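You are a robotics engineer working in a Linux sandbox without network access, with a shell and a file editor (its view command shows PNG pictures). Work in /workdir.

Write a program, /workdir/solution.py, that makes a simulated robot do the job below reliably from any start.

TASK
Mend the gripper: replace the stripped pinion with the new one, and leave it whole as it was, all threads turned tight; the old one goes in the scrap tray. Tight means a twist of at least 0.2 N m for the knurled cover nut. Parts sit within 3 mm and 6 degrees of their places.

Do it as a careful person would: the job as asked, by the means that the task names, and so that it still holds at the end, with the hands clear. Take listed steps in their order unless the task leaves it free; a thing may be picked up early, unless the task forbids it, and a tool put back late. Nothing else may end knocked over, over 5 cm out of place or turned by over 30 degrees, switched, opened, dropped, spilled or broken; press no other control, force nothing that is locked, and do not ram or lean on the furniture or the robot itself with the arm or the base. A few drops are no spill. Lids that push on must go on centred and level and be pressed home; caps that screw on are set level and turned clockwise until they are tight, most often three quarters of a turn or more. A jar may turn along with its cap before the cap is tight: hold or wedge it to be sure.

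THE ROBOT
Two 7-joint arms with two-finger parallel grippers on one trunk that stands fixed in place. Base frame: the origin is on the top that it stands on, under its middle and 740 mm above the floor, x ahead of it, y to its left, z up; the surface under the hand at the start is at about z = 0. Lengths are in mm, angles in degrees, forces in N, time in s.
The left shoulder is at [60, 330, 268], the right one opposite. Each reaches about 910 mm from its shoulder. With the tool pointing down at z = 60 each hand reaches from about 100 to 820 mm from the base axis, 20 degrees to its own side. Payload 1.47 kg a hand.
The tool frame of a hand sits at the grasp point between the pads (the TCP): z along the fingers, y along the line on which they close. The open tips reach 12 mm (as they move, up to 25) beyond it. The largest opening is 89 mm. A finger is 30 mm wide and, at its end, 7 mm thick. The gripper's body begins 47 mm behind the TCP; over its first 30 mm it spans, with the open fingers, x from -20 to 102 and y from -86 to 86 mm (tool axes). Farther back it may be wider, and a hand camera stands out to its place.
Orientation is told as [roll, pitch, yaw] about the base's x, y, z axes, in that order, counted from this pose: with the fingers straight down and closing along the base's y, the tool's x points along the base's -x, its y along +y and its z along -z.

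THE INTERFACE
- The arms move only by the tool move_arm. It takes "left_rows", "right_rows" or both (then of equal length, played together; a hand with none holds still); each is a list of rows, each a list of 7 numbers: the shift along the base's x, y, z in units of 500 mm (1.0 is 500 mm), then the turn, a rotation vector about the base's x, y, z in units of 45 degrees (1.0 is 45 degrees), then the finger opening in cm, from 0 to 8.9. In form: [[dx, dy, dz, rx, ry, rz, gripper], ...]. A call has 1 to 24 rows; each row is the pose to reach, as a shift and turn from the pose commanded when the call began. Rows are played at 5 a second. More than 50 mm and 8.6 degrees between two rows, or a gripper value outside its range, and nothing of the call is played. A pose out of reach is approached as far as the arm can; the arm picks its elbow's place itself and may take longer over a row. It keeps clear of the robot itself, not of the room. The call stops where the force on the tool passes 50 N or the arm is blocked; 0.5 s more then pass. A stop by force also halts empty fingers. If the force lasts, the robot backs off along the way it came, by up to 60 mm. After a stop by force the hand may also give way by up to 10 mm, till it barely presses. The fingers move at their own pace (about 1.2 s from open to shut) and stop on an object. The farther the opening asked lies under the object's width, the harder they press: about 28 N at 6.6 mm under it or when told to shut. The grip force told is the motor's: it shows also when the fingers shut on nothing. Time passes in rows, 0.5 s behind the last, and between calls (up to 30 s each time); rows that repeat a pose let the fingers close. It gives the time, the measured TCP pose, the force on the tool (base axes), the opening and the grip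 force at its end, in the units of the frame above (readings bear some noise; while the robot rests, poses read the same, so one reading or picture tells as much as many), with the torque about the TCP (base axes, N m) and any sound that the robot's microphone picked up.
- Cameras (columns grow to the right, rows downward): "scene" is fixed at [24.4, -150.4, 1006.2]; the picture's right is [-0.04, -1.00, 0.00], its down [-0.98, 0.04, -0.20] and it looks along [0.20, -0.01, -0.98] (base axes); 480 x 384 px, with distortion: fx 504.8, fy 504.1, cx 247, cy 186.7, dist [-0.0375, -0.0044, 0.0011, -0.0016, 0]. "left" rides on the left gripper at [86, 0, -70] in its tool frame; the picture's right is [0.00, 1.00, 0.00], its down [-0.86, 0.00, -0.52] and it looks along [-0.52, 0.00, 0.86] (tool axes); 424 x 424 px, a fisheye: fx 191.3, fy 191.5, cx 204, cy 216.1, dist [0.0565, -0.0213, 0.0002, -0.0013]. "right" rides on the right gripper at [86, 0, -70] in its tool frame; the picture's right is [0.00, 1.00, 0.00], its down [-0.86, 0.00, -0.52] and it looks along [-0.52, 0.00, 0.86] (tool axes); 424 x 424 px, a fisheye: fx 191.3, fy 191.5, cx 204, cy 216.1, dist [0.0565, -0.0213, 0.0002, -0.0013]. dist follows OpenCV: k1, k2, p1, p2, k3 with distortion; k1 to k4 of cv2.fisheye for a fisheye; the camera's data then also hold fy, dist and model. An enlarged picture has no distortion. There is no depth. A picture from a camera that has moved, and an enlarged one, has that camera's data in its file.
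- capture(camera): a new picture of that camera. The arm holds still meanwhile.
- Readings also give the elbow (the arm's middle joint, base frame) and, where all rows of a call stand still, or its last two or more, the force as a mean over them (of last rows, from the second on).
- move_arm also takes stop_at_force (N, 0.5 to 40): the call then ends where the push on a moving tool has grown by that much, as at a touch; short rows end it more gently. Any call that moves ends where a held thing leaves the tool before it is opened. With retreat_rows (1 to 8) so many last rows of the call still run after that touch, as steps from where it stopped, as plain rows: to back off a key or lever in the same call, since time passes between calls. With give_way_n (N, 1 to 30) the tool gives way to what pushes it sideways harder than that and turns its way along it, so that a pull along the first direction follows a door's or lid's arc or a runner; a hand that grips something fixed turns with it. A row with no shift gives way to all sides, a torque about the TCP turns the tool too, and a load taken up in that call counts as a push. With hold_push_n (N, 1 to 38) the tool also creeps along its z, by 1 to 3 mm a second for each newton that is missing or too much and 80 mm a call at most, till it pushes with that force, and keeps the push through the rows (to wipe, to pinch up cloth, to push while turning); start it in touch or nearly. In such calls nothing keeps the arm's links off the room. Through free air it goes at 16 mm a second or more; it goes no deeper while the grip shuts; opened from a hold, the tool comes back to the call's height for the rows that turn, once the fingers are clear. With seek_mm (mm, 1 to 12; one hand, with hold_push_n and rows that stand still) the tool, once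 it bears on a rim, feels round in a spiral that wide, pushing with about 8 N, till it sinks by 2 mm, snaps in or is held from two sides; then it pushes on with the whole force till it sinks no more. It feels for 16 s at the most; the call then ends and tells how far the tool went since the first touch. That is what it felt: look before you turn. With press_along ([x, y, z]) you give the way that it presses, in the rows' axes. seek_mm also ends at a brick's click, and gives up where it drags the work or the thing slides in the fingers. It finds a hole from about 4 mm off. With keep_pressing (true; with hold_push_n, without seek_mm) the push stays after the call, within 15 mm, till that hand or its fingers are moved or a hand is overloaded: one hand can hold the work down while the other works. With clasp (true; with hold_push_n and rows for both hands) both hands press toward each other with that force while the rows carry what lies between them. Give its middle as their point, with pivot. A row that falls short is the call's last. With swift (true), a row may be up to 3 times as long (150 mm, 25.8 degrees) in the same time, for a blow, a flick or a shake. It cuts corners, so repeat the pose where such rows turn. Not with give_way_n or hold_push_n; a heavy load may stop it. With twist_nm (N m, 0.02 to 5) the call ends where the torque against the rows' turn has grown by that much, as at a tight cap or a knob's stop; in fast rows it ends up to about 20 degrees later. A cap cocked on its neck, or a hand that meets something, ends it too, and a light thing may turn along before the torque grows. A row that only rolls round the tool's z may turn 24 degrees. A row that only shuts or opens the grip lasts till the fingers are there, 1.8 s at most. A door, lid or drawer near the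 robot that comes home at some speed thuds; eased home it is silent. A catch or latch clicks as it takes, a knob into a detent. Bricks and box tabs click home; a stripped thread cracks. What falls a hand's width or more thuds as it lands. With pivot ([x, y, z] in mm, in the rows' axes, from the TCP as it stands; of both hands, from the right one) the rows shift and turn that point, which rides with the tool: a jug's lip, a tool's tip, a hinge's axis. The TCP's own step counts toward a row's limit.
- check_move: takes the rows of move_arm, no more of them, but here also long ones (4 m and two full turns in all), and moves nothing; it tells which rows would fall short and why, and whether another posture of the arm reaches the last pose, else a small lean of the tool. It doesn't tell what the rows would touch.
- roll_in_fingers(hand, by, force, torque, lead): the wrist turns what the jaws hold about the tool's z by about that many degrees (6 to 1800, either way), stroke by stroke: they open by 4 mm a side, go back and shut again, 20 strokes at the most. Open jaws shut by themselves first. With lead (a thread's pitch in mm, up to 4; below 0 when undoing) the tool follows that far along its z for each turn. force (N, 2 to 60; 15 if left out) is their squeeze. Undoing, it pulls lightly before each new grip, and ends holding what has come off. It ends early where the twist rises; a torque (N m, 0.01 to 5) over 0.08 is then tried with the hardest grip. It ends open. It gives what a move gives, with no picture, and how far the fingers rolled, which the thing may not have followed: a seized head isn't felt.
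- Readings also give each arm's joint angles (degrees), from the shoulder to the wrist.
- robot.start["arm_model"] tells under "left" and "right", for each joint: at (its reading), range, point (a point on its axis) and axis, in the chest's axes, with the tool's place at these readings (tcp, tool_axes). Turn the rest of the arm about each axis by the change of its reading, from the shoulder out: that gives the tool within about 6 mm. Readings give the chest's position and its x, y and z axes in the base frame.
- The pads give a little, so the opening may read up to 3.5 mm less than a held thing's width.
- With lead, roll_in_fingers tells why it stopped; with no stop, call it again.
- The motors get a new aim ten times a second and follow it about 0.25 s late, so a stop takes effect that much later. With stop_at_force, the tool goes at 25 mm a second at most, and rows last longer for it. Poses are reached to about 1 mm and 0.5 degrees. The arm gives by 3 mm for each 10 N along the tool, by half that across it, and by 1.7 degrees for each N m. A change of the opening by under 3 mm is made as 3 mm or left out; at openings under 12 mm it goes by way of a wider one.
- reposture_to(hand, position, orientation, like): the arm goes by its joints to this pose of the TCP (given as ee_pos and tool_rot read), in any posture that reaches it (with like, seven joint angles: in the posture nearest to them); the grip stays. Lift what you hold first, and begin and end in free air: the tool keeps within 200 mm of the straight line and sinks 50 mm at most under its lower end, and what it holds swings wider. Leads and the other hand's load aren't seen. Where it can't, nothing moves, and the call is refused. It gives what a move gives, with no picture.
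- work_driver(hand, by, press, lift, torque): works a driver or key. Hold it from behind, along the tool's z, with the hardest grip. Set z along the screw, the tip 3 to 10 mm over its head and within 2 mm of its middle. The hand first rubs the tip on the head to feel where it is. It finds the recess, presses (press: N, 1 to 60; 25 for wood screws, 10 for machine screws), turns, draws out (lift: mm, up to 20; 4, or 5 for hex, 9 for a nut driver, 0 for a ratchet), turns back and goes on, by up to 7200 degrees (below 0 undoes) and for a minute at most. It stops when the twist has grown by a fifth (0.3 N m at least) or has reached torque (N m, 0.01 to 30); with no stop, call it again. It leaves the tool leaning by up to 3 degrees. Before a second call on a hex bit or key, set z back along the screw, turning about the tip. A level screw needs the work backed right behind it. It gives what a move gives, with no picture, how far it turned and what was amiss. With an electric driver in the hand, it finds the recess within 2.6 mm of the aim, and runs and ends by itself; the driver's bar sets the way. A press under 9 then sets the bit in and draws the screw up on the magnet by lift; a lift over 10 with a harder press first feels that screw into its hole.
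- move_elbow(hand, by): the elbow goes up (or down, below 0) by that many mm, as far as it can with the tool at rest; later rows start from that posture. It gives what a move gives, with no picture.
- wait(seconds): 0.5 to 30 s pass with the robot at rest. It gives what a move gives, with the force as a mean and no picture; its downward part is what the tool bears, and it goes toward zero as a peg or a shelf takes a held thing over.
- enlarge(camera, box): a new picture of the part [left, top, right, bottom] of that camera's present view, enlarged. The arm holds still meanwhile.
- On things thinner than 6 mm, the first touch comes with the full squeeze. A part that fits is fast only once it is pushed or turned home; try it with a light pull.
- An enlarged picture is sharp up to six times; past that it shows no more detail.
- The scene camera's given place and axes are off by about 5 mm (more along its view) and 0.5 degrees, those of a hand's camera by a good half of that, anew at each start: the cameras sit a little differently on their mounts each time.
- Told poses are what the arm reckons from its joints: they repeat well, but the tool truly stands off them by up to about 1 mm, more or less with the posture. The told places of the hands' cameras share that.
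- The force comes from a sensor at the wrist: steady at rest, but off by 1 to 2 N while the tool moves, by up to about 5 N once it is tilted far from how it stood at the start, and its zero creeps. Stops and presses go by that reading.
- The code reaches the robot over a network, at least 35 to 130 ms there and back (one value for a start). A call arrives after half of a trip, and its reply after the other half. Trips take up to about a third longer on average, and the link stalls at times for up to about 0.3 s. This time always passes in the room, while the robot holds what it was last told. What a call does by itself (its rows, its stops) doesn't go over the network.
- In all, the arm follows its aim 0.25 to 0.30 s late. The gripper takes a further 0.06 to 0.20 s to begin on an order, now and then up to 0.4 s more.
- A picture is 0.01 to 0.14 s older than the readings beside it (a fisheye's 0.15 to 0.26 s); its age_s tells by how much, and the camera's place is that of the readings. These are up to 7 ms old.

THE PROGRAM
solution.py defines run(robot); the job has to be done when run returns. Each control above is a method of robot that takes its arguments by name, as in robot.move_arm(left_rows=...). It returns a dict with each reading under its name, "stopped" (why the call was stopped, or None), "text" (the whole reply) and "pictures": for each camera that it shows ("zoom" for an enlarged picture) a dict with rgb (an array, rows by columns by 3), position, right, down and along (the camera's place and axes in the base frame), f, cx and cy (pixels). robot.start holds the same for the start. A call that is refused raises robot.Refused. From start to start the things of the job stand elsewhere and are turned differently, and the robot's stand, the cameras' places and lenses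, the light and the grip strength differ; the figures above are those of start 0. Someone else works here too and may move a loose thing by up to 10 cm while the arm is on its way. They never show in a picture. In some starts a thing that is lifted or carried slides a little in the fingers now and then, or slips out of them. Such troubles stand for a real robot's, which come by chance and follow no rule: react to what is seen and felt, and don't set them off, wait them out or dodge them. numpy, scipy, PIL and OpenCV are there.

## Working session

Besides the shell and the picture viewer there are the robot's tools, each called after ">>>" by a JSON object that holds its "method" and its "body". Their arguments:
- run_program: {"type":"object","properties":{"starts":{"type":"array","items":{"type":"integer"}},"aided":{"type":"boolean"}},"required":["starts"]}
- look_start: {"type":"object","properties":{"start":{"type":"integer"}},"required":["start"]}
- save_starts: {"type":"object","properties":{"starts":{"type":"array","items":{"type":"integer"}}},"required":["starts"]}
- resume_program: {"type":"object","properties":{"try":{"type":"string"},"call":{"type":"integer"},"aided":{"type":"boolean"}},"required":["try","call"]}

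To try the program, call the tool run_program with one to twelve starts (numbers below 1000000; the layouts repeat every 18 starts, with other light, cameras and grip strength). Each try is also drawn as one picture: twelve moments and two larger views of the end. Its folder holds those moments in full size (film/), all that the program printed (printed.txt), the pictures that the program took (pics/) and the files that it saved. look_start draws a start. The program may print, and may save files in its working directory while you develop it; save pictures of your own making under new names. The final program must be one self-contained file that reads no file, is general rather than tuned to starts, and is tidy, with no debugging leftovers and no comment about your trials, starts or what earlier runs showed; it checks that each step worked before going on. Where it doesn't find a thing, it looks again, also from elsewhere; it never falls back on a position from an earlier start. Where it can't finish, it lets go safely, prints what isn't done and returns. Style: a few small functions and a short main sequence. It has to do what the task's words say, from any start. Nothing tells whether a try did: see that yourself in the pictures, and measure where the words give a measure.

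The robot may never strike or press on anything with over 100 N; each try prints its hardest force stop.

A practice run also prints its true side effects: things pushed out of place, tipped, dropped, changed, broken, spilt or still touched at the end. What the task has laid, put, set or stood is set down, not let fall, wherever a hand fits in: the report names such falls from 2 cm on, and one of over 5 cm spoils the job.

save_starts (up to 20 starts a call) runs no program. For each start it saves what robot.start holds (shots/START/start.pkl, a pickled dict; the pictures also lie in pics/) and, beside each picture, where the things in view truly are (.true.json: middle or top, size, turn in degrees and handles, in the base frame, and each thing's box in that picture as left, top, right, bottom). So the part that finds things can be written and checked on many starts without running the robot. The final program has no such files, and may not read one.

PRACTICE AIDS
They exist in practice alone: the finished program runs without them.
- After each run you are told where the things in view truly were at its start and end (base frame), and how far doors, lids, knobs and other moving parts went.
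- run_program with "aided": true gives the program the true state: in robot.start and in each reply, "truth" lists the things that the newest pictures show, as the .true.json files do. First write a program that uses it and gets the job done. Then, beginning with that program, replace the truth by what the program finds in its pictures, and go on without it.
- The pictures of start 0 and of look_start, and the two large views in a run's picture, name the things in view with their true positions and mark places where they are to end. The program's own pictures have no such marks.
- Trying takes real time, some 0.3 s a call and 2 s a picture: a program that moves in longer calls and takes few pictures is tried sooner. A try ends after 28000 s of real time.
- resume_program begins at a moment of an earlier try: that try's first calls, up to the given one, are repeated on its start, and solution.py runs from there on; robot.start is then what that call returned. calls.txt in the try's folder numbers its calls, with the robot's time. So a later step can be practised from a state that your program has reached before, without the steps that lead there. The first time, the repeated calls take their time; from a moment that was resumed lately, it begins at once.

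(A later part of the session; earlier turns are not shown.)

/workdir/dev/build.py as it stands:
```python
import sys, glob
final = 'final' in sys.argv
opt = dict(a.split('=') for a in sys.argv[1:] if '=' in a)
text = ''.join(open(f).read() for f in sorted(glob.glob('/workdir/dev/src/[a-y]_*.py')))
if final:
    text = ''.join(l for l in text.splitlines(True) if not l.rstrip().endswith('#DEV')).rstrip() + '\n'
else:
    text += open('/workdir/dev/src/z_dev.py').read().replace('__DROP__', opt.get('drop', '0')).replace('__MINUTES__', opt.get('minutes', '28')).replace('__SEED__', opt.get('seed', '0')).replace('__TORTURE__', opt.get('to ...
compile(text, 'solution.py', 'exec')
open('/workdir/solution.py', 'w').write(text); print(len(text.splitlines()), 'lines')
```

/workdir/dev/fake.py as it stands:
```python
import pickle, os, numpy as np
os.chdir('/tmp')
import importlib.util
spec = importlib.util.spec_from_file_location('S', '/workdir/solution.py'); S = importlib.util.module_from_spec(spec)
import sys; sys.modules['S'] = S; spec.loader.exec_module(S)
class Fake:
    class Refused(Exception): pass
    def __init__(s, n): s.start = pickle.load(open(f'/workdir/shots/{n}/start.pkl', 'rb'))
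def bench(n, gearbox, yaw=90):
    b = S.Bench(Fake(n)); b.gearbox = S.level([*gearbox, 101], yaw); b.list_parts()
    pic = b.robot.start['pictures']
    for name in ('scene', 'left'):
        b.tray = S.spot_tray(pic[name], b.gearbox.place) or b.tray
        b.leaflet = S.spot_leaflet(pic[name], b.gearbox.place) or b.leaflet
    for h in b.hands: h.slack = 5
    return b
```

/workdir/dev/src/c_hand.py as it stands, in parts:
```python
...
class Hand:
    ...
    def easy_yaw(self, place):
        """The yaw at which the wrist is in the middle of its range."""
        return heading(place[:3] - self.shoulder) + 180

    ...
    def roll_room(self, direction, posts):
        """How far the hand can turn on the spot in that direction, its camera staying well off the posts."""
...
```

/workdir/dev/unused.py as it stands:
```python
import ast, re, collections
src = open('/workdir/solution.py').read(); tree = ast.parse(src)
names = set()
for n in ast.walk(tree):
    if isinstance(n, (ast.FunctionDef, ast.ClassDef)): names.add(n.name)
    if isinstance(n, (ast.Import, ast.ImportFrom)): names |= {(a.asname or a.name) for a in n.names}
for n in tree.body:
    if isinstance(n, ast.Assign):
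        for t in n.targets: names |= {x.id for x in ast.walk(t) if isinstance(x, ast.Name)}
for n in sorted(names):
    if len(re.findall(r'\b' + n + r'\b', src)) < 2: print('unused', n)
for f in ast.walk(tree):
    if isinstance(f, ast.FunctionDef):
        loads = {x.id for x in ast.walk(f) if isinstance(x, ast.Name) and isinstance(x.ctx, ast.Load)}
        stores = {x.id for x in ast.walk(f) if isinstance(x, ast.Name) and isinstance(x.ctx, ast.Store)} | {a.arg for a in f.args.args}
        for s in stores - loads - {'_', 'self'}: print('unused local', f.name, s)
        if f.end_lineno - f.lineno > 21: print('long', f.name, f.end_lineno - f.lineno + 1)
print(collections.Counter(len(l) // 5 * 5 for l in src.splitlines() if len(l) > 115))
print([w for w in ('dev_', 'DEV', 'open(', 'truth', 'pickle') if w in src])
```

```bash
cd /workdir/dev; sed -n 300,600p src/d_job.py
```

```text
    withdraw(bench, bench.worker)
    carry(bench, bench.helper, part, deliver)
    withdraw(bench, bench.helper)
    park(bench, bench.helper)


def hover_over(bench, hand, spots, height, but=None, leans=LEANS):
    """Brings the held part that high over the first of the spots on which it can be stood; returns the stop there."""
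    _, lean, depth = righting(hand.body_points(with_load=False), hand.load.kind, hand.hold, leans)
    offset = Pose(-at_height((leaning(lean) * hand.hold)(hand.load.kind.bulk[0]), -depth), pitched(lean))
    stops = (ranked(bench, hand, [pose * offset for pose in any_yaw(spot)], but)[:12 if lean else 6] for spot in spots)
    return travel(bench, hand, chain.from_iterable(stops), height, but)


def set_down(bench, hand, goal):
    """Lowers the held part until it touches and lets go; true if it is then seen standing there."""
    hand.follow(raised(goal, 16), step=28)
    if not hand.follow(raised(goal, -15), step=1.5, stop_at_force=3):
        raise Trouble(f'the {hand.load.kind.name} does not come to stand')
    part = hand.release()
    part.pose = bench.standing(part.kind, part.pose.place, part.pose.yaw)
    hand.back_away(hand.stop)
    return sees(hand, part, 10)


def free_spots(bench, hands, near):
    """Places on the table that these hands reach with ease, with much room and near that place, the best first."""
    spots = grid(at_height(bench.gearbox.place, 0), 400, 20).reshape(-1, 3)
    apart = [span(spots, hand.pose.place) > 270 for hand in bench.hands if not hand.load]
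    spots = spots[np.all([spots[:, 0] > 90, *apart, *(hand.reaches(spots, 35) for hand in hands)], axis=0)]
    cramped = sum(np.maximum(STRETCH - span(spots, hand.shoulder), 0) for hand in hands)
    short_of_tray = in_sight(at_height(near, 0), spots, [bench.tray])
    merit = np.minimum(bench.room(spots), 110) - 0.1 * span(spots, near) - 0.2 * cramped + 30 * short_of_tray
    return spots[np.argsort(-merit)[:80:8]]


def set_aside(bench, hand, hands=None):
    for _ in range(TRIES):
        goal = hover_over(bench, hand, free_spots(bench, hands or [hand], hand.pose.place), LOW)
        bench.notice(hand.look())
        if bench.gaps(hand, [goal]).min() > 0:
            return set_down(bench, hand, goal)
    raise Trouble(f'there is no room for the {hand.load.kind.name}')


def set_between(bench, hand):
    return set_aside(bench, hand, bench.hands)


def is_scrapped(bench, hand):
    """Whether a view from above shows the old pinion in the tray."""
    for pic in islice(overviews(bench, hand, bench.tray.pose.place), 2):
        bench.notice(pic)
        if any(bench.in_tray(pose.place) for pose in bench.sightings(pic, bench.old)):
            return True
    return False


def to_tray(bench, hand):
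    for _ in range(TRIES):
        spots = [at_height(bench.tray.pose([x, y, 0]), TRAY_FLOOR) for x, y in product((0, 15, -15), (0, 30, -30))]
        goal = hover_over(bench, hand, [spot for spot in spots if hand.reaches(spot)], 100, but=bench.tray, leans=[0])
        bench.tray = spot_tray(hand.look(), goal[:3]) or bench.tray
        if bench.in_tray((pose_at(goal) * hand.hold)(bench.old.kind.bulk[0]), 26):
            return set_down(bench, hand, goal) or is_scrapped(bench, hand)
    raise Trouble('the scrap tray is not to be found')


def see_hold(hand):
    """Measures how the part lies in the fingers; false if it does not show upright."""
    kind, guess = hand.load.kind, hand.pose * hand.hold
    pic = hand.look(guess.place - kind.height / 2 * UP, kind.half[1] + 14)
    pose, score = measure(pic, replace(kind, outline=kind.shaded), guess, 4, depth=8, swing=4 * (kind is COVER),
                          hiders=boxes_at(hand.pose, hand.solids()[:2]))
    dev_log('HOLD', hand.hold.place, hand.hold.yaw, '->', (hand.pose.inverse() * pose).place, (hand.pose.inverse() * pose).yaw)  #DEV
    if score > GOOD_FIT:
        hold = hand.pose.inverse() * pose
        hand.hold = level(hold.place, hold.yaw)
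    return score > GOOD_FIT


def touch_down(hand, goal):
    """Lowers the held part until it touches; returns how far over the goal the hand then is."""
    hand.follow(with_height(hand.stop, goal[2] - 5), step=1.2, stop_at_force=5)
    dev_log('TOUCH', hand.load.kind.name, 'off', hand.stop - goal)  #DEV
    return hand.stop[2] - goal[2]


def feel_home(hand, goal):
    """Lowers the held part, feeling for its shaft or studs and for the gaps of the racks; true if it goes on."""
    kind = hand.load.kind
    if touch_down(hand, goal) > 0.65 * kind.entry:
        hand.seek()
        dev_log('SEEK', kind.name, 'off', hand.stop - goal)  #DEV
    for yaw in (4, -8, 12, -16, 20):
        if kind is NEW_PINION and abs(hand.stop[2] - goal[2] - RACK_HEIGHT) < 3:
            hand.follow(hand.stop_for(hand.pose * hand.hold * level(2 * UP, yaw)))
            touch_down(hand, goal)
    return hand.stop[2] - goal[2] < 0.65 * kind.entry


def put_on(bench, hand, fit):
    """Brings the held part over its seat and fits it from there; if that fails, the part is set aside."""
    part, kind = hand.load, hand.load.kind
    seats = any_yaw(part.seat.place, max(kind.period, 15), part.seat.yaw)
    stops = ranked(bench, hand, [seat * hand.hold.inverse() for seat in seats])
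    hovers = [raised(stop, kind.entry + 16) for stop in stops
              if abs(hand.winding(stop)) < WRIST - FIRST_TURN * (kind is NUT)
              and bench.gaps(hand, [stop], with_load=False).min() > 0]
    if hovers:
        hover = travel(bench, hand, hovers)
        seat = level(part.seat.place, (pose_at(hover) * hand.hold).yaw)
        for _ in range(3):
            if not see_hold(hand):
                break
            goal = hand.stop_for(seat)
            hand.follow(raised(goal, kind.entry + 8))
            hand.follow(raised(goal, kind.entry + 3))
            if fit(hand, goal):
                return True
            hand.follow(with_height(hand.stop, hover[2]), step=8)
    set_aside(bench, hand)
    return False


def to_seat(bench, hand):
    """Puts the held pinion or cover on; true if it is then seen to sit there."""
    part = hand.load
    return put_on(bench, hand, feel_home) and sits_at(hand, hand.release(), part.seat.place)


# ---------------------------------------------------------------- the nuts

def new_grip(bench, nut, turns, direction):
    """Grips the nut, so many turns up its thread, wound back for a stroke in that direction; returns its length."""
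    hand = bench.worker
    top = at_height(nut.seat.place, COVER_TOP + THREAD_PITCH * np.clip(turns, 0, THREAD_TURNS))
    nut.pose = level(top)
    hand.open_for(nut)
    hand.roll(-direction * hand.roll_room(-direction, bench.posts))
    hand.follow(moved_to(hand.stop, top + NUT.grip * UP))
    stroke = hand.roll_room(direction, bench.posts)
    if not hand.shut_on(nut) or stroke < 55:
        raise Trouble('the nut cannot be turned')
    return stroke


def unscrew(bench, nut):
    """Turns the nut until a light pull lifts it, and keeps it in the fingers."""
    hand, turns = bench.worker, 0.0
    if not any(reach_for(bench, hand, nut) for _ in range(TRIES)):
        raise Trouble('the nut cannot be gripped')
    while turns < 2 * THREAD_TURNS:
        stroke = new_grip(bench, nut, turns, 1)
        hand.roll(stroke)
        turns += stroke / 360
        nut.pose = level(hand.pose.place - NUT.grip * UP)
        if turns > THREAD_TURNS - 0.1 and lift(hand, nut):
            return
    raise Trouble('the nut does not come off')


def start_thread(hand, goal):
    """Feels the held nut onto its stud and gives it a first turn; lets go, and is true, if it withstands a pull."""
    touch_down(hand, goal)
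    hand.seek()
    dev_log('SEEK nut off', hand.stop - goal)  #DEV
    hand.follow(hand.stop_for(hand.pose * hand.hold * level(np.zeros(3), -FIRST_TURN)))
    if not hand.is_held_back():
        return False
    nut = hand.release()
    hand.follow(moved_to(hand.stop, nut.seat.place + NUT.grip * UP))
    return True


def to_stud(bench, hand):
    return put_on(bench, hand, start_thread)


def run_down(bench, nut):
    """Turns the started nut until it bears on the cover; false if it never does."""
    hand, turns = bench.worker, THREAD_TURNS
    while turns > -2:
        stroke = new_grip(bench, nut, turns, -1)
        hand.rise(-THREAD_PITCH)
        if hand.roll(-stroke, twist_nm=0.13):
            dev_log('BEARS in the stroke from', turns)  #DEV
            return True
        turns -= stroke / 360
    return False


def tighten(bench, nut):
    """Turns the nut until the pads slip, then grips it anew; true if it withstands a tight twist."""
    hand = bench.worker
    hand.roll(54 - new_grip(bench, nut, 0, -1), twist_nm=TOO_TIGHT)
    hand.open_for(nut)
    hand.rest()
    idle = hand.twist
    hand.shut_on(nut)
    hand.rest()
    dev_log('TWIST idle', idle, 'gripped', hand.twist)  #DEV
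    return hand.roll(-48, pace=4, twist_nm=max(TIGHT + idle - hand.twist, 0.1))


def fit_nut(bench, nut):
    """Puts the nut on and screws it down; true if it ends on the cover and tight."""
    hand = bench.worker
    for _ in range(TRIES):
        carry(bench, hand, nut, to_stud)
        tight = run_down(bench, nut) and any(tighten(bench, nut) for _ in range(TRIES))
        if sits_at(hand, nut, at_height(nut.seat.place, COVER_TOP)):
            return tight
        unscrew(bench, nut)
    return False


# ---------------------------------------------------------------- the job

def take_off_nuts(bench):
    for nut in bench.nuts:
        try:
            unscrew(bench, nut)
        except Slipped as slip:
            print(slip)
        carry(bench, bench.worker, nut, set_aside)


def take_off_cover(bench):
    carry(bench, bench.worker, bench.cover, set_aside)


def scrap_old_pinion(bench):
    try:
        carry(bench, bench.worker, bench.old, to_tray)
    except NoWay:
        carry(bench, bench.worker, bench.old, set_between)
        with_helper(bench, bench.old, to_tray)


def fit_new_pinion(bench):
    carry(bench, bench.worker, bench.new, to_seat)


def fit_cover(bench):
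    carry(bench, bench.worker, bench.cover, to_seat)


def fit_nuts(bench):
    if not all([fit_nut(bench, nut) for nut in bench.nuts]):
        raise Trouble('a nut does not get tight')


def check_tray(bench):
    if not is_scrapped(bench, bench.worker):
        scrap_old_pinion(bench)


def let_go(bench):
    """Sets down whatever is still held and takes the hands away."""
    for hand in bench.hands:
        try:
            if hand.load:
                set_aside(bench, hand)
            if hand is bench.worker and bench.gearbox:
                hand.fingers(min(hand.width + 10, 89))
                withdraw(bench, hand)
        except (Trouble, bench.robot.Refused) as trouble:
            print(f'The {hand.side} hand could not be taken away: {trouble}')


def run(robot):
    robot = DevRobot(robot)  #DEV
    bench = Bench(robot)
    steps = [survey, take_off_nuts, take_off_cover, scrap_old_pinion, fit_new_pinion, fit_cover, fit_nuts, check_tray]
    try:
        while steps:
            dev_log('==== STEP', steps[0].__name__)  #DEV
            steps[0](bench)
            steps.pop(0)
    except (Trouble, robot.Refused) as trouble:
        dev_trace()  #DEV
        print(f'Stopped: {trouble}. Not done:', ', '.join(step.__name__.replace('_', ' ') for step in steps))
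    let_go(bench)
```

```bash
cd /workdir/dev; cat t11.py; time python3 t11.py 2>&1 | tail -30
```

```text
from fake import *
import time
np.set_printoptions(precision=0, suppress=True, linewidth=200)
b = bench(7, (255,-30), 90)
h = b.worker
print(b.gearbox.yaw, b.tray and b.tray.pose.place, b.leaflet and b.leaflet.pose.place)
nut = b.nuts[0]
h.pose = S.level(nut.seat.place + [0,0,25], 150); h.stop = h.stop_at(h.pose); h.load = nut; h.width = 25; h.hold = S.level([0,0,-14.5])
t=time.time()
spots = S.free_spots(b, [h], h.pose.place); print(spots, time.time()-t)
goal = h.stop_at(S.level(spots[0] + [0,0,70], 150))
t=time.time()
for k, r in enumerate(S.routes(b, h, goal)):
    g = b.gaps(h, S.spaced(r, 30, 15)); 
    print(k, r[:,2], (g > np.clip(b.gaps(h, r[:1]) - 2, 0.5, 8)).all(), round(time.time()-t,1))
    if k>4: break
89.99999999999999 [299. 105.  14.] [519.  42. 119.]
[[ 95. -90.   0.]
 [115. -10.   0.]
 [115.  30.   0.]
 [155. 110.   0.]
 [375. 350.   0.]
 [355. 350.   0.]
 [455. 350.   0.]
 [335. 350.   0.]
 [175.  70.   0.]
 [315. 370.   0.]] 0.003957271575927734
0 [139. 139. 138. 138. 138. 133. 128. 106. 106. 106. 106. 106.  73.  70.  70.  70.  70.  70.  70.  70.  70.  70.] True 0.2
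1 [139. 139. 138. 138. 138. 138. 133. 133. 133. 128. 124. 106. 106. 106.  91.  70.  70.  70.  70.  70.  70.  70.] True 0.3
2 [139. 139. 138. 138. 138. 133. 133. 128. 106. 106. 106. 106.  95.  70.  70.  70.  70.  70.  70.  70.  70.  70.] True 0.3
3 [139. 139. 138. 138. 138. 133. 133. 126. 106. 106. 106. 106.  97.  97.  97.  70.  70.  70.  70.  70.  70.  70.] True 0.4
4 [139. 139. 138. 138. 138. 134. 133. 133. 127. 124. 124. 107. 106.  99.  74.  74.  70.  70.  70.  70.  70.  70.] True 0.5
5 [139. 139. 138. 138. 138. 138. 134. 133. 133. 125. 106. 106. 106. 106. 106. 106. 106. 106.  70.  70.  70.  70.] True 0.5
real	0m1.374s
user	0m1.334s
sys	0m0.155s
```

```bash
cd /workdir/dev; cat fake.py; cat > t20.py <<'EOF'
from fake import *
b = bench(7, (255,-30), 90)
h = b.worker
h.can_follow = lambda path: True
for place in [(208,-230),(302,-230),(158,-230),(252,-230),(158,-180),(208,-30),(302,-30)]:
    out = []
    for w in (-120,-60,0,60,120):
        pl = np.array([*place, 115.5])
        h.stop = np.array([*pl, h.easy_yaw(pl)+w, 0]); 
        out.append((w, h.roll_room(1, b.posts), h.roll_room(-1, b.posts)))
    print(place, out)
EOF
python3 t20.py; python3 build.py final; python3 unused.py; python3 build.py minutes=70; cat src/z_dev.py | head -80
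```

```text
import pickle, os, numpy as np
os.chdir('/tmp')
import importlib.util
spec = importlib.util.spec_from_file_location('S', '/workdir/solution.py'); S = importlib.util.module_from_spec(spec)
import sys; sys.modules['S'] = S; spec.loader.exec_module(S)
class Fake:
    class Refused(Exception): pass
    def __init__(s, n): s.start = pickle.load(open(f'/workdir/shots/{n}/start.pkl', 'rb'))
def bench(n, gearbox, yaw=90):
    b = S.Bench(Fake(n)); b.gearbox = S.level([*gearbox, 101], yaw); b.list_parts()
    pic = b.robot.start['pictures']
    for name in ('scene', 'left'):
        b.tray = S.spot_tray(pic[name], b.gearbox.place) or b.tray
        b.leaflet = S.spot_leaflet(pic[name], b.gearbox.place) or b.leaflet
    for h in b.hands: h.slack = 5
    return b
(208, -230) [(-120, np.float64(26.0), np.float64(34.0)), (-60, np.float64(214.0), 0.0), (0, np.float64(154.0), np.float64(47.0)), (60, np.float64(94.0), np.float64(107.0)), (120, np.float64(34.0), np.float64(167.0))]
(302, -230) [(-120, np.float64(274.0), np.float64(34.0)), (-60, np.float64(214.0), np.float64(94.0)), (0, np.float64(154.0), np.float64(154.0)), (60, np.float64(94.0), np.float64(214.0)), (120, np.float64(34.0), np.float64(274.0))]
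(158, -230) [(-120, np.float64(17.0), np.float64(34.0)), (-60, np.float64(214.0), np.float64(94.0)), (0, np.float64(154.0), np.float64(6.0)), (60, np.float64(95.0), np.float64(66.0)), (120, np.float64(35.0), np.float64(126.0))]
(252, -230) [(-120, np.float64(274.0), np.float64(34.0)), (-60, np.float64(214.0), np.float64(94.0)), (0, np.float64(154.0), np.float64(154.0)), (60, np.float64(94.0), np.float64(214.0)), (120, np.float64(34.0), np.float64(274.0))]
(158, -180) [(-120, np.float64(53.0), np.float64(34.0)), (-60, 0.0, np.float64(94.0)), (0, np.float64(154.0), np.float64(21.0)), (60, np.float64(94.0), np.float64(81.0)), (120, np.float64(34.0), np.float64(141.0))]
(208, -30) [(-120, np.float64(274.0), np.float64(34.0)), (-60, np.float64(214.0), np.float64(94.0)), (0, np.float64(154.0), np.float64(154.0)), (60, np.float64(94.0), np.float64(214.0)), (120, np.float64(34.0), np.float64(274.0))]
(302, -30) [(-120, np.float64(274.0), np.float64(34.0)), (-60, np.float64(214.0), np.float64(94.0)), (0, np.float64(154.0), np.float64(154.0)), (60, np.float64(94.0), np.float64(214.0)), (120, np.float64(34.0), np.float64(274.0))]
1538 lines
unused __call__
unused __mul__
unused run
long lying_pose 27
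long leaning_grips 24
Counter({115: 27, 120: 3})
[]
1708 lines

import pickle, traceback, time
np.set_printoptions(precision=2, suppress=True, linewidth=200)
_LOG = open('log.txt', 'w'); _N = [0]; _TRUTH = [None]
DEV_LIMIT = 2000; _T0 = time.time()
class Watchdog(BaseException):
    pass
def dev_log(*a):
    print(*[round(float(x), 2) if isinstance(x, (float, np.floating)) else x for x in a], file=_LOG, flush=True)
def dev_trace():
    dev_log(traceback.format_exc())
class DevRobot:
    def __init__(self, robot):
        self._r, self.start, self.Refused, self._n, self._t0 = robot, robot.start, robot.Refused, 0, robot.start['t']
    def __getattr__(self, name):
        def call(**kw):
            self._n += 1
            d = getattr(self._r, name)(**kw)
            if 'truth' in d and name in ('capture', 'enlarge'): _TRUTH[0] = d['truth']
            if name == 'capture':
                pickle.dump(d['pictures'], open(f'wide{self._n:04d}.pkl', 'wb'))
            if name == 'check_move':
                if 'every row is in reach' not in d['text']: dev_log(f'  [{self._n} check]', d['text'][:200].replace('\n', ' '))
            elif name in ('move_arm', 'reposture_to'):
                s = kw.get('hand') or ('left' if 'left_rows' in kw else 'right')
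                extra = [l[:150] for l in d['text'].split('\n') if l and not l.startswith(('t:', 'left_', 'right_', 'chest', 'hardest press', 'stops so far')) and 'allow a turn' not in l]
                rows = kw.get(s + '_rows', [[0] * 7]); g = {k: round(v, 2) for k, v in kw.items() if k in ('twist_nm', 'stop_at_force', 'seek_mm')}
                dev_log(f"  [{self._n} {s[0]} n{len(rows)} o{rows[-1][6] * 10:.0f} {g or ''}] t={d['t']} {d[s+'_ee_pos']} r={d[s+'_tool_rot']} w={d[s+'_width']} g={d[s+'_grasp_force']} F={d[s+'_contact_force']} Tz={d[s+'_wrist_torque'][2]} J={[round(v) for v in d[s+'_joint angles']]} j7={d[s+'_joint angles'][6]} E={[round(v) for v in d[s+'_elbow']]}", *extra)
            if d.get('t', 0) - self._t0 > DEV_LIMIT or self._n > 1.3 * DEV_LIMIT or time.time() - _T0 > 60 * __MINUTES__:
                dev_trace(); raise Watchdog()
            return d
        return call
def dev_truth(kind, pose):
    tr = _TRUTH[0]
    if not tr: return ''
    things = tr if isinstance(tr, list) else [t for v in tr.values() for t in (v['things'] if isinstance(v, dict) else v)]
    word = {'nut': 'cover nut', 'cover': 'gear cover', 'closed gearbox': 'gear cover'}.get(kind.name, kind.name)
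    like = [t for t in things if word in t['name'] and 'centre' in t]
    if not like: return 'TRUE -'
    t = min(like, key=lambda t: span(t['centre'], pose.place))
    return f"TRUE {t['centre'][:2]} top {t['foot_top_z'][1]} yaw {t['yaw']} tilt {t['tilt']}"
def dev_fit(pic, kind, guess, pose, score, outline, options):
    _N[0] += 1; name = f"fit{_N[0]:03d}"
    dev_log('FIT', name, kind.name, 'guess', guess.place, guess.yaw, '->', pose.place, pose.yaw, 'score', score, dev_truth(kind, pose))
    flat = lambda p: (p.place, p.turn.as_quat())
    options = dict(options, hiders=[(flat(b.pose), b.half) for b in options.get('hiders', ())])
    pickle.dump(dict(pic=pic, kind=kind.name, guess=flat(guess), pose=flat(pose), options=options), open(name + '.pkl', 'wb'))
    im = pic['rgb'][:, :, ::-1].copy()
    for p in project(pic, pose(outline[:, 0])):
        if np.isfinite(p).all() and abs(p).max() < 2000: cv2.circle(im, tuple(int(v) for v in p * 16), 12, (0, 0, 255), -1, cv2.LINE_AA, 4)
    cv2.putText(im, f'{kind.name} {score:.2f}', (3, 30), 0, 0.5, (0, 255, 255), 1)
    cv2.imwrite(name + '.jpg', im)


def dev_lying(views, masks, kind, pose, shares, guess, floor, hiders, funs):
    _N[0] += 1; name = f"lie{_N[0]:03d}"
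    centre = pose([0, 0, -kind.height / 2])
    dev_log('LYING', name, kind.name, 'centre', centre, 'tilt', pose.tilt, 'axis', pose.turn.apply(UP), 'yaw', pose.yaw, 'low', kind.lowest(pose), 'shares', np.array(shares), np.array(funs), dev_truth(kind, level(centre)))
    pickle.dump(dict(views=[dict(tint=v.tint.astype(np.float16), eye=v.eye, corner=v.points[0, 0], cell=v.cell) for v in views], masks=masks, hiders=[((b.pose.place, b.pose.turn.as_quat()), b.half) for b in hiders], kind=kind.name, centre=guess, floor=floor, truth=dev_truth(kind, level(centre))), open(name + '.pkl', 'wb'))
    tiles = []
    for view, mask in zip(views, masks):
        t = np.nan_to_num(view.tint)
        im = np.clip(np.stack([110 - 150 * t[..., 1], 110 + 0 * t[..., 0], 110 + 150 * t[..., 0]], -1), 0, 255).astype(np.uint8)
        im[mask > 0] = 255
        for box in boxes_at(pose, kind.solids):
            cv2.polylines(im, [cv2.convexHull((16 * view.cells(box.corners())).astype(np.int32))], True, (0, 0, 255), 1, cv2.LINE_AA, 4)
        tiles.append(im)
    cv2.imwrite(name + '.jpg', np.hstack(tiles))

DEV_DROP = __DROP__
_play, _RNG, _DROPS = Hand.play, [None], [0]
def dev_play(self, path, **guards):
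    if _RNG[0] is None: _RNG[0] = np.random.default_rng(int(self.robot.start['pictures']['left']['rgb'].sum()) + __SEED__)
    rng = _RNG[0]
    if self.load and not guards and len(path) > 9 and self.hold.tilt < 4 and abs(np.array(path)[:, :2] - self.stop[:2]).max() > 40 \
            and not getattr(self.load, 'spared', 0) and rng.random() < DEV_DROP:
        seat = _BENCH[0].gearbox.place
        near = [k for k in range(1, len(path)) if 15 < span(path[k][:3], seat) < 95]
        k = rng.choice(near) if near and rng.random() < 0.7 else rng.integers(1, len(path))
        _play(self, path[:k + 1])
```

>>> {"method": "run_program", "body": {"starts": [140,130,132,129,133,134,135,137,138,141,127,136]}}

```text
start 140: the program ran to its end; ended at 933 s after 716 calls; force stops 0; side effects: none; picture: runs/039_start140/film.png
truly, at the start (base frame, mm): gripper jaw middle [248.0, -202.0, 105.0], turned -90.0 degrees; gripper jaw middle [262.0, -258.0, 105.0], turned 90.0 degrees; new pinion middle [129.0, -232.0, 13.0], turned 9.0 degrees; gear cover middle [255.0, -230.0, 91.0], turned -90.0 degrees; knurled cover nut middle [208.0, -230.0, 93.0], turned -90.0 degrees; knurled cover nut middle [302.0, -230.0, 93.0], turned -90.0 degrees; stripped pinion middle [255.0, -230.0, 83.0], turned -90.0 degrees; scrap top [343.0, 35.0, 4.0], turned -103.0 degrees; leaflet middle [485.0, -335.0, 133.0], turned -89.0 degrees; scrap tray middle [343.0, 35.0, 14.0], turned -103.0 degrees
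truly, at the end (base frame, mm): gripper jaw middle [248.0, -202.0, 105.0], turned -90.0 degrees; gripper jaw middle [262.0, -258.0, 105.0], turned 90.0 degrees; new pinion middle [255.0, -230.0, 83.0], turned -112.0 degrees; gear cover middle [255.0, -231.0, 91.0], turned -90.0 degrees; knurled cover nut middle [208.0, -230.0, 93.0], turned -33.0 degrees; knurled cover nut middle [302.0, -230.0, 93.0], turned 167.0 degrees; stripped pinion middle [342.0, 35.0, 17.0], turned -47.0 degrees; scrap top [343.0, 35.0, 4.0], turned -103.0 degrees; scrap tray middle [343.0, 35.0, 14.0], turned -103.0 degrees

start 130: the program ran to its end; ended at 1010 s after 794 calls; force stops 0; side effects: none; picture: runs/039_start130/film.png
truly, at the start (base frame, mm): gripper jaw middle [198.0, -202.0, 105.0], turned -90.0 degrees; gripper jaw middle [212.0, -258.0, 105.0], turned 90.0 degrees; new pinion middle [404.0, -409.0, 13.0], turned -155.0 degrees; gear cover middle [205.0, -230.0, 91.0], turned -90.0 degrees; knurled cover nut middle [158.0, -230.0, 93.0], turned -90.0 degrees; knurled cover nut middle [252.0, -230.0, 93.0], turned -90.0 degrees; stripped pinion middle [205.0, -230.0, 83.0], turned -90.0 degrees; scrap top [136.0, -84.0, 4.0], turned -74.0 degrees; leaflet middle [480.0, -136.0, 133.0], turned -85.0 degrees; scrap tray middle [136.0, -84.0, 14.0], turned -74.0 degrees
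truly, at the end (base frame, mm): gripper jaw middle [198.0, -202.0, 105.0], turned -90.0 degrees; gripper jaw middle [212.0, -258.0, 105.0], turned 90.0 degrees; new pinion middle [205.0, -230.0, 83.0], turned 112.0 degrees; gear cover middle [205.0, -231.0, 91.0], turned -90.0 degrees; knurled cover nut middle [158.0, -230.0, 93.0], turned -70.0 degrees; knurled cover nut middle [252.0, -230.0, 93.0], turned 110.0 degrees; stripped pinion middle [138.0, -74.0, 17.0], turned -1.0 degrees; scrap top [136.0, -84.0, 4.0], turned -74.0 degrees

start 132: the program ran to its end; ended at 866 s after 677 calls; force stops 0; side effects: none; picture: runs/039_start132/film.png
truly, at the start (base frame, mm): gripper jaw middle [198.0, -152.0, 105.0], turned -90.0 degrees; gripper jaw middle [212.0, -208.0, 105.0], turned 90.0 degrees; new pinion middle [142.0, -54.0, 13.0], turned -109.0 degrees; gear cover middle [205.0, -180.0, 91.0], turned -90.0 degrees; knurled cover nut middle [158.0, -180.0, 93.0], turned -90.0 degrees; knurled cover nut middle [252.0, -180.0, 93.0], turned -90.0 degrees; stripped pinion middle [205.0, -180.0, 83.0], turned -90.0 degrees; scrap top [227.0, 104.0, 4.0], turned -90.0 degrees; leaflet middle [464.0, -243.0, 133.0], turned -91.0 degrees; scrap tray middle [227.0, 104.0, 14.0], turned -90.0 degrees
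truly, at the end (base frame, mm): gripper jaw middle [198.0, -152.0, 105.0], turned -90.0 degrees; gripper jaw middle [212.0, -208.0, 105.0], turned 90.0 degrees; gear cover middle [205.0, -180.0, 91.0], turned -90.0 degrees; knurled cover nut middle [158.0, -180.0, 93.0], turned -62.0 degrees; knurled cover nut middle [252.0, -180.0, 93.0], turned 148.0 degrees; stripped pinion middle [229.0, 105.0, 17.0], turned -59.0 degrees; scrap top [227.0, 104.0, 4.0], turned -90.0 degrees

start 129: the program ran to its end; ended at 933 s after 711 calls; force stops 0; side effects: none; picture: runs/039_start129/film.png
truly, at the start (base frame, mm): gripper jaw middle [348.0, -102.0, 105.0], turned -90.0 degrees; gripper jaw middle [362.0, -158.0, 105.0], turned 90.0 degrees; new pinion middle [171.0, -173.0, 13.0], turned 30.0 degrees; gear cover middle [355.0, -130.0, 91.0], turned -90.0 degrees; knurled cover nut middle [308.0, -130.0, 93.0], turned -90.0 degrees; knurled cover nut middle [402.0, -130.0, 93.0], turned -90.0 degrees; stripped pinion middle [355.0, -130.0, 83.0], turned -90.0 degrees; scrap top [520.0, 120.0, 4.0], turned -100.0 degrees; leaflet middle [586.0, -210.0, 133.0], turned -103.0 degrees; scrap tray middle [520.0, 120.0, 14.0], turned -100.0 degrees
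truly, at the end (base frame, mm): gripper jaw middle [348.0, -102.0, 105.0], turned -90.0 degrees; gripper jaw middle [362.0, -158.0, 105.0], turned 90.0 degrees; new pinion middle [355.0, -130.0, 83.0], turned 23.0 degrees; gear cover middle [355.0, -130.0, 91.0], turned 90.0 degrees; knurled cover nut middle [308.0, -130.0, 93.0], turned 157.0 degrees; knurled cover nut middle [402.0, -130.0, 93.0], turned 109.0 degrees; stripped pinion middle [521.0, 117.0, 17.0], turned -13.0 degrees; scrap top [521.0, 120.0, 4.0], turned -100.0 degrees
the cover slipped out of the fingers

start 133: the program ran to its end; ended at 839 s after 624 calls; force stops 0; side effects: none; picture: runs/039_start133/film.png
truly, at the start (base frame, mm): gripper jaw middle [248.0, -2.0, 105.0], turned -90.0 degrees; gripper jaw middle [262.0, -58.0, 105.0], turned 90.0 degrees; new pinion middle [348.0, -253.0, 13.0], turned 173.0 degrees; gear cover middle [255.0, -30.0, 91.0], turned -90.0 degrees; knurled cover nut middle [208.0, -30.0, 93.0], turned -90.0 degrees; knurled cover nut middle [302.0, -30.0, 93.0], turned -90.0 degrees; stripped pinion middle [255.0, -30.0, 83.0], turned -90.0 degrees; scrap top [299.0, 114.0, 4.0], turned -169.0 degrees; leaflet middle [519.0, 52.0, 133.0], turned -92.0 degrees; scrap tray middle [299.0, 114.0, 14.0], turned -169.0 degrees
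truly, at the end (base frame, mm): gripper jaw middle [248.0, -2.0, 105.0], turned -90.0 degrees; gripper jaw middle [262.0, -58.0, 105.0], turned 90.0 degrees; new pinion middle [255.0, -30.0, 83.0], turned 159.0 degrees; gear cover middle [255.0, -31.0, 91.0], turned -90.0 degrees; knurled cover nut middle [208.0, -30.0, 93.0], turned 160.0 degrees; knurled cover nut middle [302.0, -30.0, 93.0], turned 165.0 degrees; stripped pinion middle [292.0, 116.0, 17.0], turned 105.0 degrees; scrap top [299.0, 114.0, 4.0], turned -169.0 degrees

start 134: the program ran to its end; ended at 1066 s after 766 calls; force stops 0; side effects: none; picture: runs/039_start134/film.png
truly, at the start (base frame, mm): gripper jaw middle [248.0, -2.0, 105.0], turned -90.0 degrees; gripper jaw middle [262.0, -58.0, 105.0], turned 90.0 degrees; new pinion middle [212.0, -203.0, 13.0], turned 27.0 degrees; gear cover middle [255.0, -30.0, 91.0], turned -90.0 degrees; knurled cover nut middle [208.0, -30.0, 93.0], turned -90.0 degrees; knurled cover nut middle [302.0, -30.0, 93.0], turned -90.0 degrees; stripped pinion middle [255.0, -30.0, 83.0], turned -90.0 degrees; scrap top [214.0, 143.0, 4.0], turned -152.0 degrees; leaflet middle [456.0, -163.0, 133.0], turned -93.0 degrees; scrap tray middle [214.0, 143.0, 14.0], turned -152.0 degrees
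truly, at the end (base frame, mm): gripper jaw middle [248.0, -2.0, 105.0], turned -90.0 degrees; gripper jaw middle [262.0, -57.0, 105.0], turned 90.0 degrees; new pinion middle [255.0, -30.0, 83.0], turned 23.0 degrees; gear cover middle [255.0, -30.0, 91.0], turned -90.0 degrees; knurled cover nut middle [208.0, -30.0, 93.0], turned -21.0 degrees; knurled cover nut middle [302.0, -30.0, 93.0], turned 48.0 degrees; stripped pinion middle [215.0, 141.0, 17.0], turned 0.0 degrees; scrap top [214.0, 143.0, 4.0], turned -152.0 degrees
the new pinion slipped out of the fingers

start 135: the program ran to its end; ended at 806 s after 601 calls; force stops 0; side effects: none; picture: runs/039_start135/film.png
truly, at the start (base frame, mm): gripper jaw middle [248.0, -2.0, 105.0], turned -90.0 degrees; gripper jaw middle [262.0, -58.0, 105.0], turned 90.0 degrees; new pinion middle [275.0, -145.0, 13.0], turned 44.0 degrees; gear cover middle [255.0, -30.0, 91.0], turned -90.0 degrees; knurled cover nut middle [208.0, -30.0, 93.0], turned -90.0 degrees; knurled cover nut middle [302.0, -30.0, 93.0], turned -90.0 degrees; stripped pinion middle [255.0, -30.0, 83.0], turned -90.0 degrees; scrap top [283.0, 155.0, 4.0], turned -72.0 degrees; leaflet middle [518.0, 5.0, 133.0], turned -85.0 degrees; scrap tray middle [283.0, 155.0, 14.0], turned -72.0 degrees
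truly, at the end (base frame, mm): gripper jaw middle [248.0, -2.0, 105.0], turned -90.0 degrees; gripper jaw middle [262.0, -58.0, 105.0], turned 90.0 degrees; new pinion middle [255.0, -30.0, 83.0], turned 44.0 degrees; gear cover middle [255.0, -31.0, 91.0], turned -90.0 degrees; knurled cover nut middle [208.0, -30.0, 93.0], turned 160.0 degrees; knurled cover nut middle [302.0, -30.0, 93.0], turned 159.0 degrees; stripped pinion middle [282.0, 155.0, 17.0], turned -45.0 degrees; scrap top [283.0, 155.0, 4.0], turned -72.0 degrees

start 137: the program ran to its end; ended at 774 s after 595 calls; force stops 0; side effects: none; picture: runs/039_start137/film.png
truly, at the start (base frame, mm): gripper jaw middle [248.0, -2.0, 105.0], turned -90.0 degrees; gripper jaw middle [262.0, -58.0, 105.0], turned 90.0 degrees; new pinion middle [329.0, -223.0, 13.0], turned 47.0 degrees; gear cover middle [255.0, -30.0, 91.0], turned -90.0 degrees; knurled cover nut middle [208.0, -30.0, 93.0], turned -90.0 degrees; knurled cover nut middle [302.0, -30.0, 93.0], turned -90.0 degrees; stripped pinion middle [255.0, -30.0, 83.0], turned -90.0 degrees; scrap top [240.0, 222.0, 4.0], turned -82.0 degrees; leaflet middle [536.0, -12.0, 133.0], turned -92.0 degrees; scrap tray middle [240.0, 222.0, 14.0], turned -82.0 degrees
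truly, at the end (base frame, mm): gripper jaw middle [248.0, -2.0, 105.0], turned -90.0 degrees; gripper jaw middle [262.0, -58.0, 105.0], turned 90.0 degrees; new pinion middle [255.0, -30.0, 83.0], turned 23.0 degrees; gear cover middle [256.0, -30.0, 91.0], turned -90.0 degrees; knurled cover nut middle [208.0, -30.0, 93.0], turned 164.0 degrees; knurled cover nut middle [302.0, -30.0, 93.0], turned 152.0 degrees; stripped pinion middle [241.0, 219.0, 17.0], turned -30.0 degrees; scrap top [240.0, 222.0, 4.0], turned -82.0 degrees

start 138: the program ran to its end; ended at 808 s after 619 calls; force stops 0; side effects: none; picture: runs/039_start138/film.png
truly, at the start (base frame, mm): gripper jaw middle [248.0, -2.0, 105.0], turned -90.0 degrees; gripper jaw middle [262.0, -58.0, 105.0], turned 90.0 degrees; new pinion middle [277.0, -258.0, 13.0], turned -123.0 degrees; gear cover middle [255.0, -30.0, 91.0], turned -90.0 degrees; knurled cover nut middle [208.0, -30.0, 93.0], turned -90.0 degrees; knurled cover nut middle [302.0, -30.0, 93.0], turned -90.0 degrees; stripped pinion middle [255.0, -30.0, 83.0], turned -90.0 degrees; scrap top [284.0, 185.0, 4.0], turned -77.0 degrees; leaflet middle [538.0, -44.0, 133.0], turned -88.0 degrees; scrap tray middle [284.0, 185.0, 14.0], turned -77.0 degrees
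truly, at the end (base frame, mm): gripper jaw middle [248.0, -2.0, 105.0], turned -90.0 degrees; gripper jaw middle [262.0, -58.0, 105.0], turned 90.0 degrees; new pinion middle [255.0, -30.0, 83.0], turned -135.0 degrees; gear cover middle [256.0, -30.0, 91.0], turned -90.0 degrees; knurled cover nut middle [208.0, -30.0, 93.0], turned 168.0 degrees; knurled cover nut middle [302.0, -30.0, 93.0], turned -116.0 degrees; stripped pinion middle [293.0, 173.0, 17.0], turned -53.0 degrees; scrap top [284.0, 185.0, 4.0], turned -77.0 degrees
the nut slipped out of the fingers

start 141: the program ran to its end; ended at 1295 s after 1006 calls; force stops 0; side effects: none; picture: runs/039_start141/film.png
truly, at the start (base frame, mm): gripper jaw middle [248.0, -2.0, 105.0], turned -90.0 degrees; gripper jaw middle [262.0, -58.0, 105.0], turned 90.0 degrees; new pinion middle [321.0, -225.0, 13.0], turned 101.0 degrees; gear cover middle [255.0, -30.0, 91.0], turned -90.0 degrees; knurled cover nut middle [208.0, -30.0, 93.0], turned -90.0 degrees; knurled cover nut middle [302.0, -30.0, 93.0], turned -90.0 degrees; stripped pinion middle [255.0, -30.0, 83.0], turned -90.0 degrees; scrap top [255.0, 227.0, 4.0], turned -118.0 degrees; leaflet middle [489.0, -49.0, 133.0], turned -97.0 degrees; scrap tray middle [255.0, 227.0, 14.0], turned -118.0 degrees
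truly, at the end (base frame, mm): gripper jaw middle [248.0, -2.0, 105.0], turned -90.0 degrees; gripper jaw middle [262.0, -58.0, 105.0], turned 90.0 degrees; new pinion middle [255.0, -30.0, 83.0], turned 90.0 degrees; gear cover middle [255.0, -29.0, 91.0], turned -90.0 degrees; knurled cover nut middle [208.0, -30.0, 93.0], turned -147.0 degrees; knurled cover nut middle [302.0, -30.0, 93.0], turned 117.0 degrees; stripped pinion middle [251.0, 223.0, 17.0], turned -31.0 degrees; scrap top [255.0, 227.0, 4.0], turned -118.0 degrees
the nut slipped out of the fingers
the nut slipped out of the fingers
the nut slipped out of the fingers

start 127: the program ran to its end; ended at 1237 s after 973 calls; force stops 0; side effects: none; picture: runs/039_start127/film.png
truly, at the start (base frame, mm): gripper jaw middle [298.0, 48.0, 105.0], turned -90.0 degrees; gripper jaw middle [312.0, -8.0, 105.0], turned 90.0 degrees; new pinion middle [428.0, -300.0, 13.0], turned 108.0 degrees; gear cover middle [305.0, 20.0, 91.0], turned -90.0 degrees; knurled cover nut middle [258.0, 20.0, 93.0], turned -90.0 degrees; knurled cover nut middle [352.0, 20.0, 93.0], turned -90.0 degrees; stripped pinion middle [305.0, 20.0, 83.0], turned -90.0 degrees; scrap top [232.0, 322.0, 4.0], turned -111.0 degrees; leaflet middle [554.0, -18.0, 133.0], turned -80.0 degrees; scrap tray middle [232.0, 322.0, 14.0], turned -111.0 degrees
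truly, at the end (base frame, mm): gripper jaw middle [298.0, 48.0, 105.0], turned -90.0 degrees; gripper jaw middle [312.0, -8.0, 105.0], turned 90.0 degrees; new pinion middle [305.0, 20.0, 83.0], turned 90.0 degrees; gear cover middle [305.0, 20.0, 91.0], turned -90.0 degrees; knurled cover nut middle [258.0, 20.0, 93.0], turned 92.0 degrees; knurled cover nut middle [352.0, 20.0, 93.0], turned 138.0 degrees; stripped pinion middle [241.0, 347.0, 17.0], turned -2.0 degrees; scrap top [232.0, 322.0, 4.0], turned -111.0 degrees
the nut slipped out of the fingers
the nut slipped out of the fingers
the cover slipped out of the fingers
the cover slipped out of the fingers

start 136: the program ran to its end; ended at 893 s after 662 calls; force stops 0; side effects: none; picture: runs/039_start136/film.png
truly, at the start (base frame, mm): gripper jaw middle [283.0, -74.0, 105.0], turned -45.0 degrees; gripper jaw middle [333.0, -103.0, 105.0], turned 135.0 degrees; new pinion middle [289.0, -204.0, 13.0], turned -40.0 degrees; gear cover middle [308.0, -88.0, 91.0], turned -45.0 degrees; knurled cover nut middle [274.0, -122.0, 93.0], turned -45.0 degrees; knurled cover nut middle [341.0, -55.0, 93.0], turned -45.0 degrees; stripped pinion middle [308.0, -88.0, 83.0], turned -45.0 degrees; scrap top [174.0, 135.0, 4.0], turned -22.0 degrees; leaflet middle [552.0, 27.0, 133.0], turned -40.0 degrees; scrap tray middle [174.0, 135.0, 14.0], turned -22.0 degrees
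truly, at the end (base frame, mm): gripper jaw middle [283.0, -74.0, 105.0], turned -45.0 degrees; gripper jaw middle [333.0, -103.0, 105.0], turned 135.0 degrees; gear cover middle [308.0, -89.0, 91.0], turned -45.0 degrees; knurled cover nut middle [274.0, -122.0, 93.0], turned 12.0 degrees; knurled cover nut middle [341.0, -55.0, 93.0], turned 56.0 degrees; stripped pinion middle [172.0, 132.0, 17.0], turned -60.0 degrees; scrap top [174.0, 135.0, 4.0], turned -22.0 degrees; leaflet middle [552.0, 27.0, 133.0], turned -40.0 degrees; scrap tray middle [174.0, 135.0, 14.0], turned -22.0 degrees
the nut slipped out of the fingers
the cover slipped out of the fingers
```

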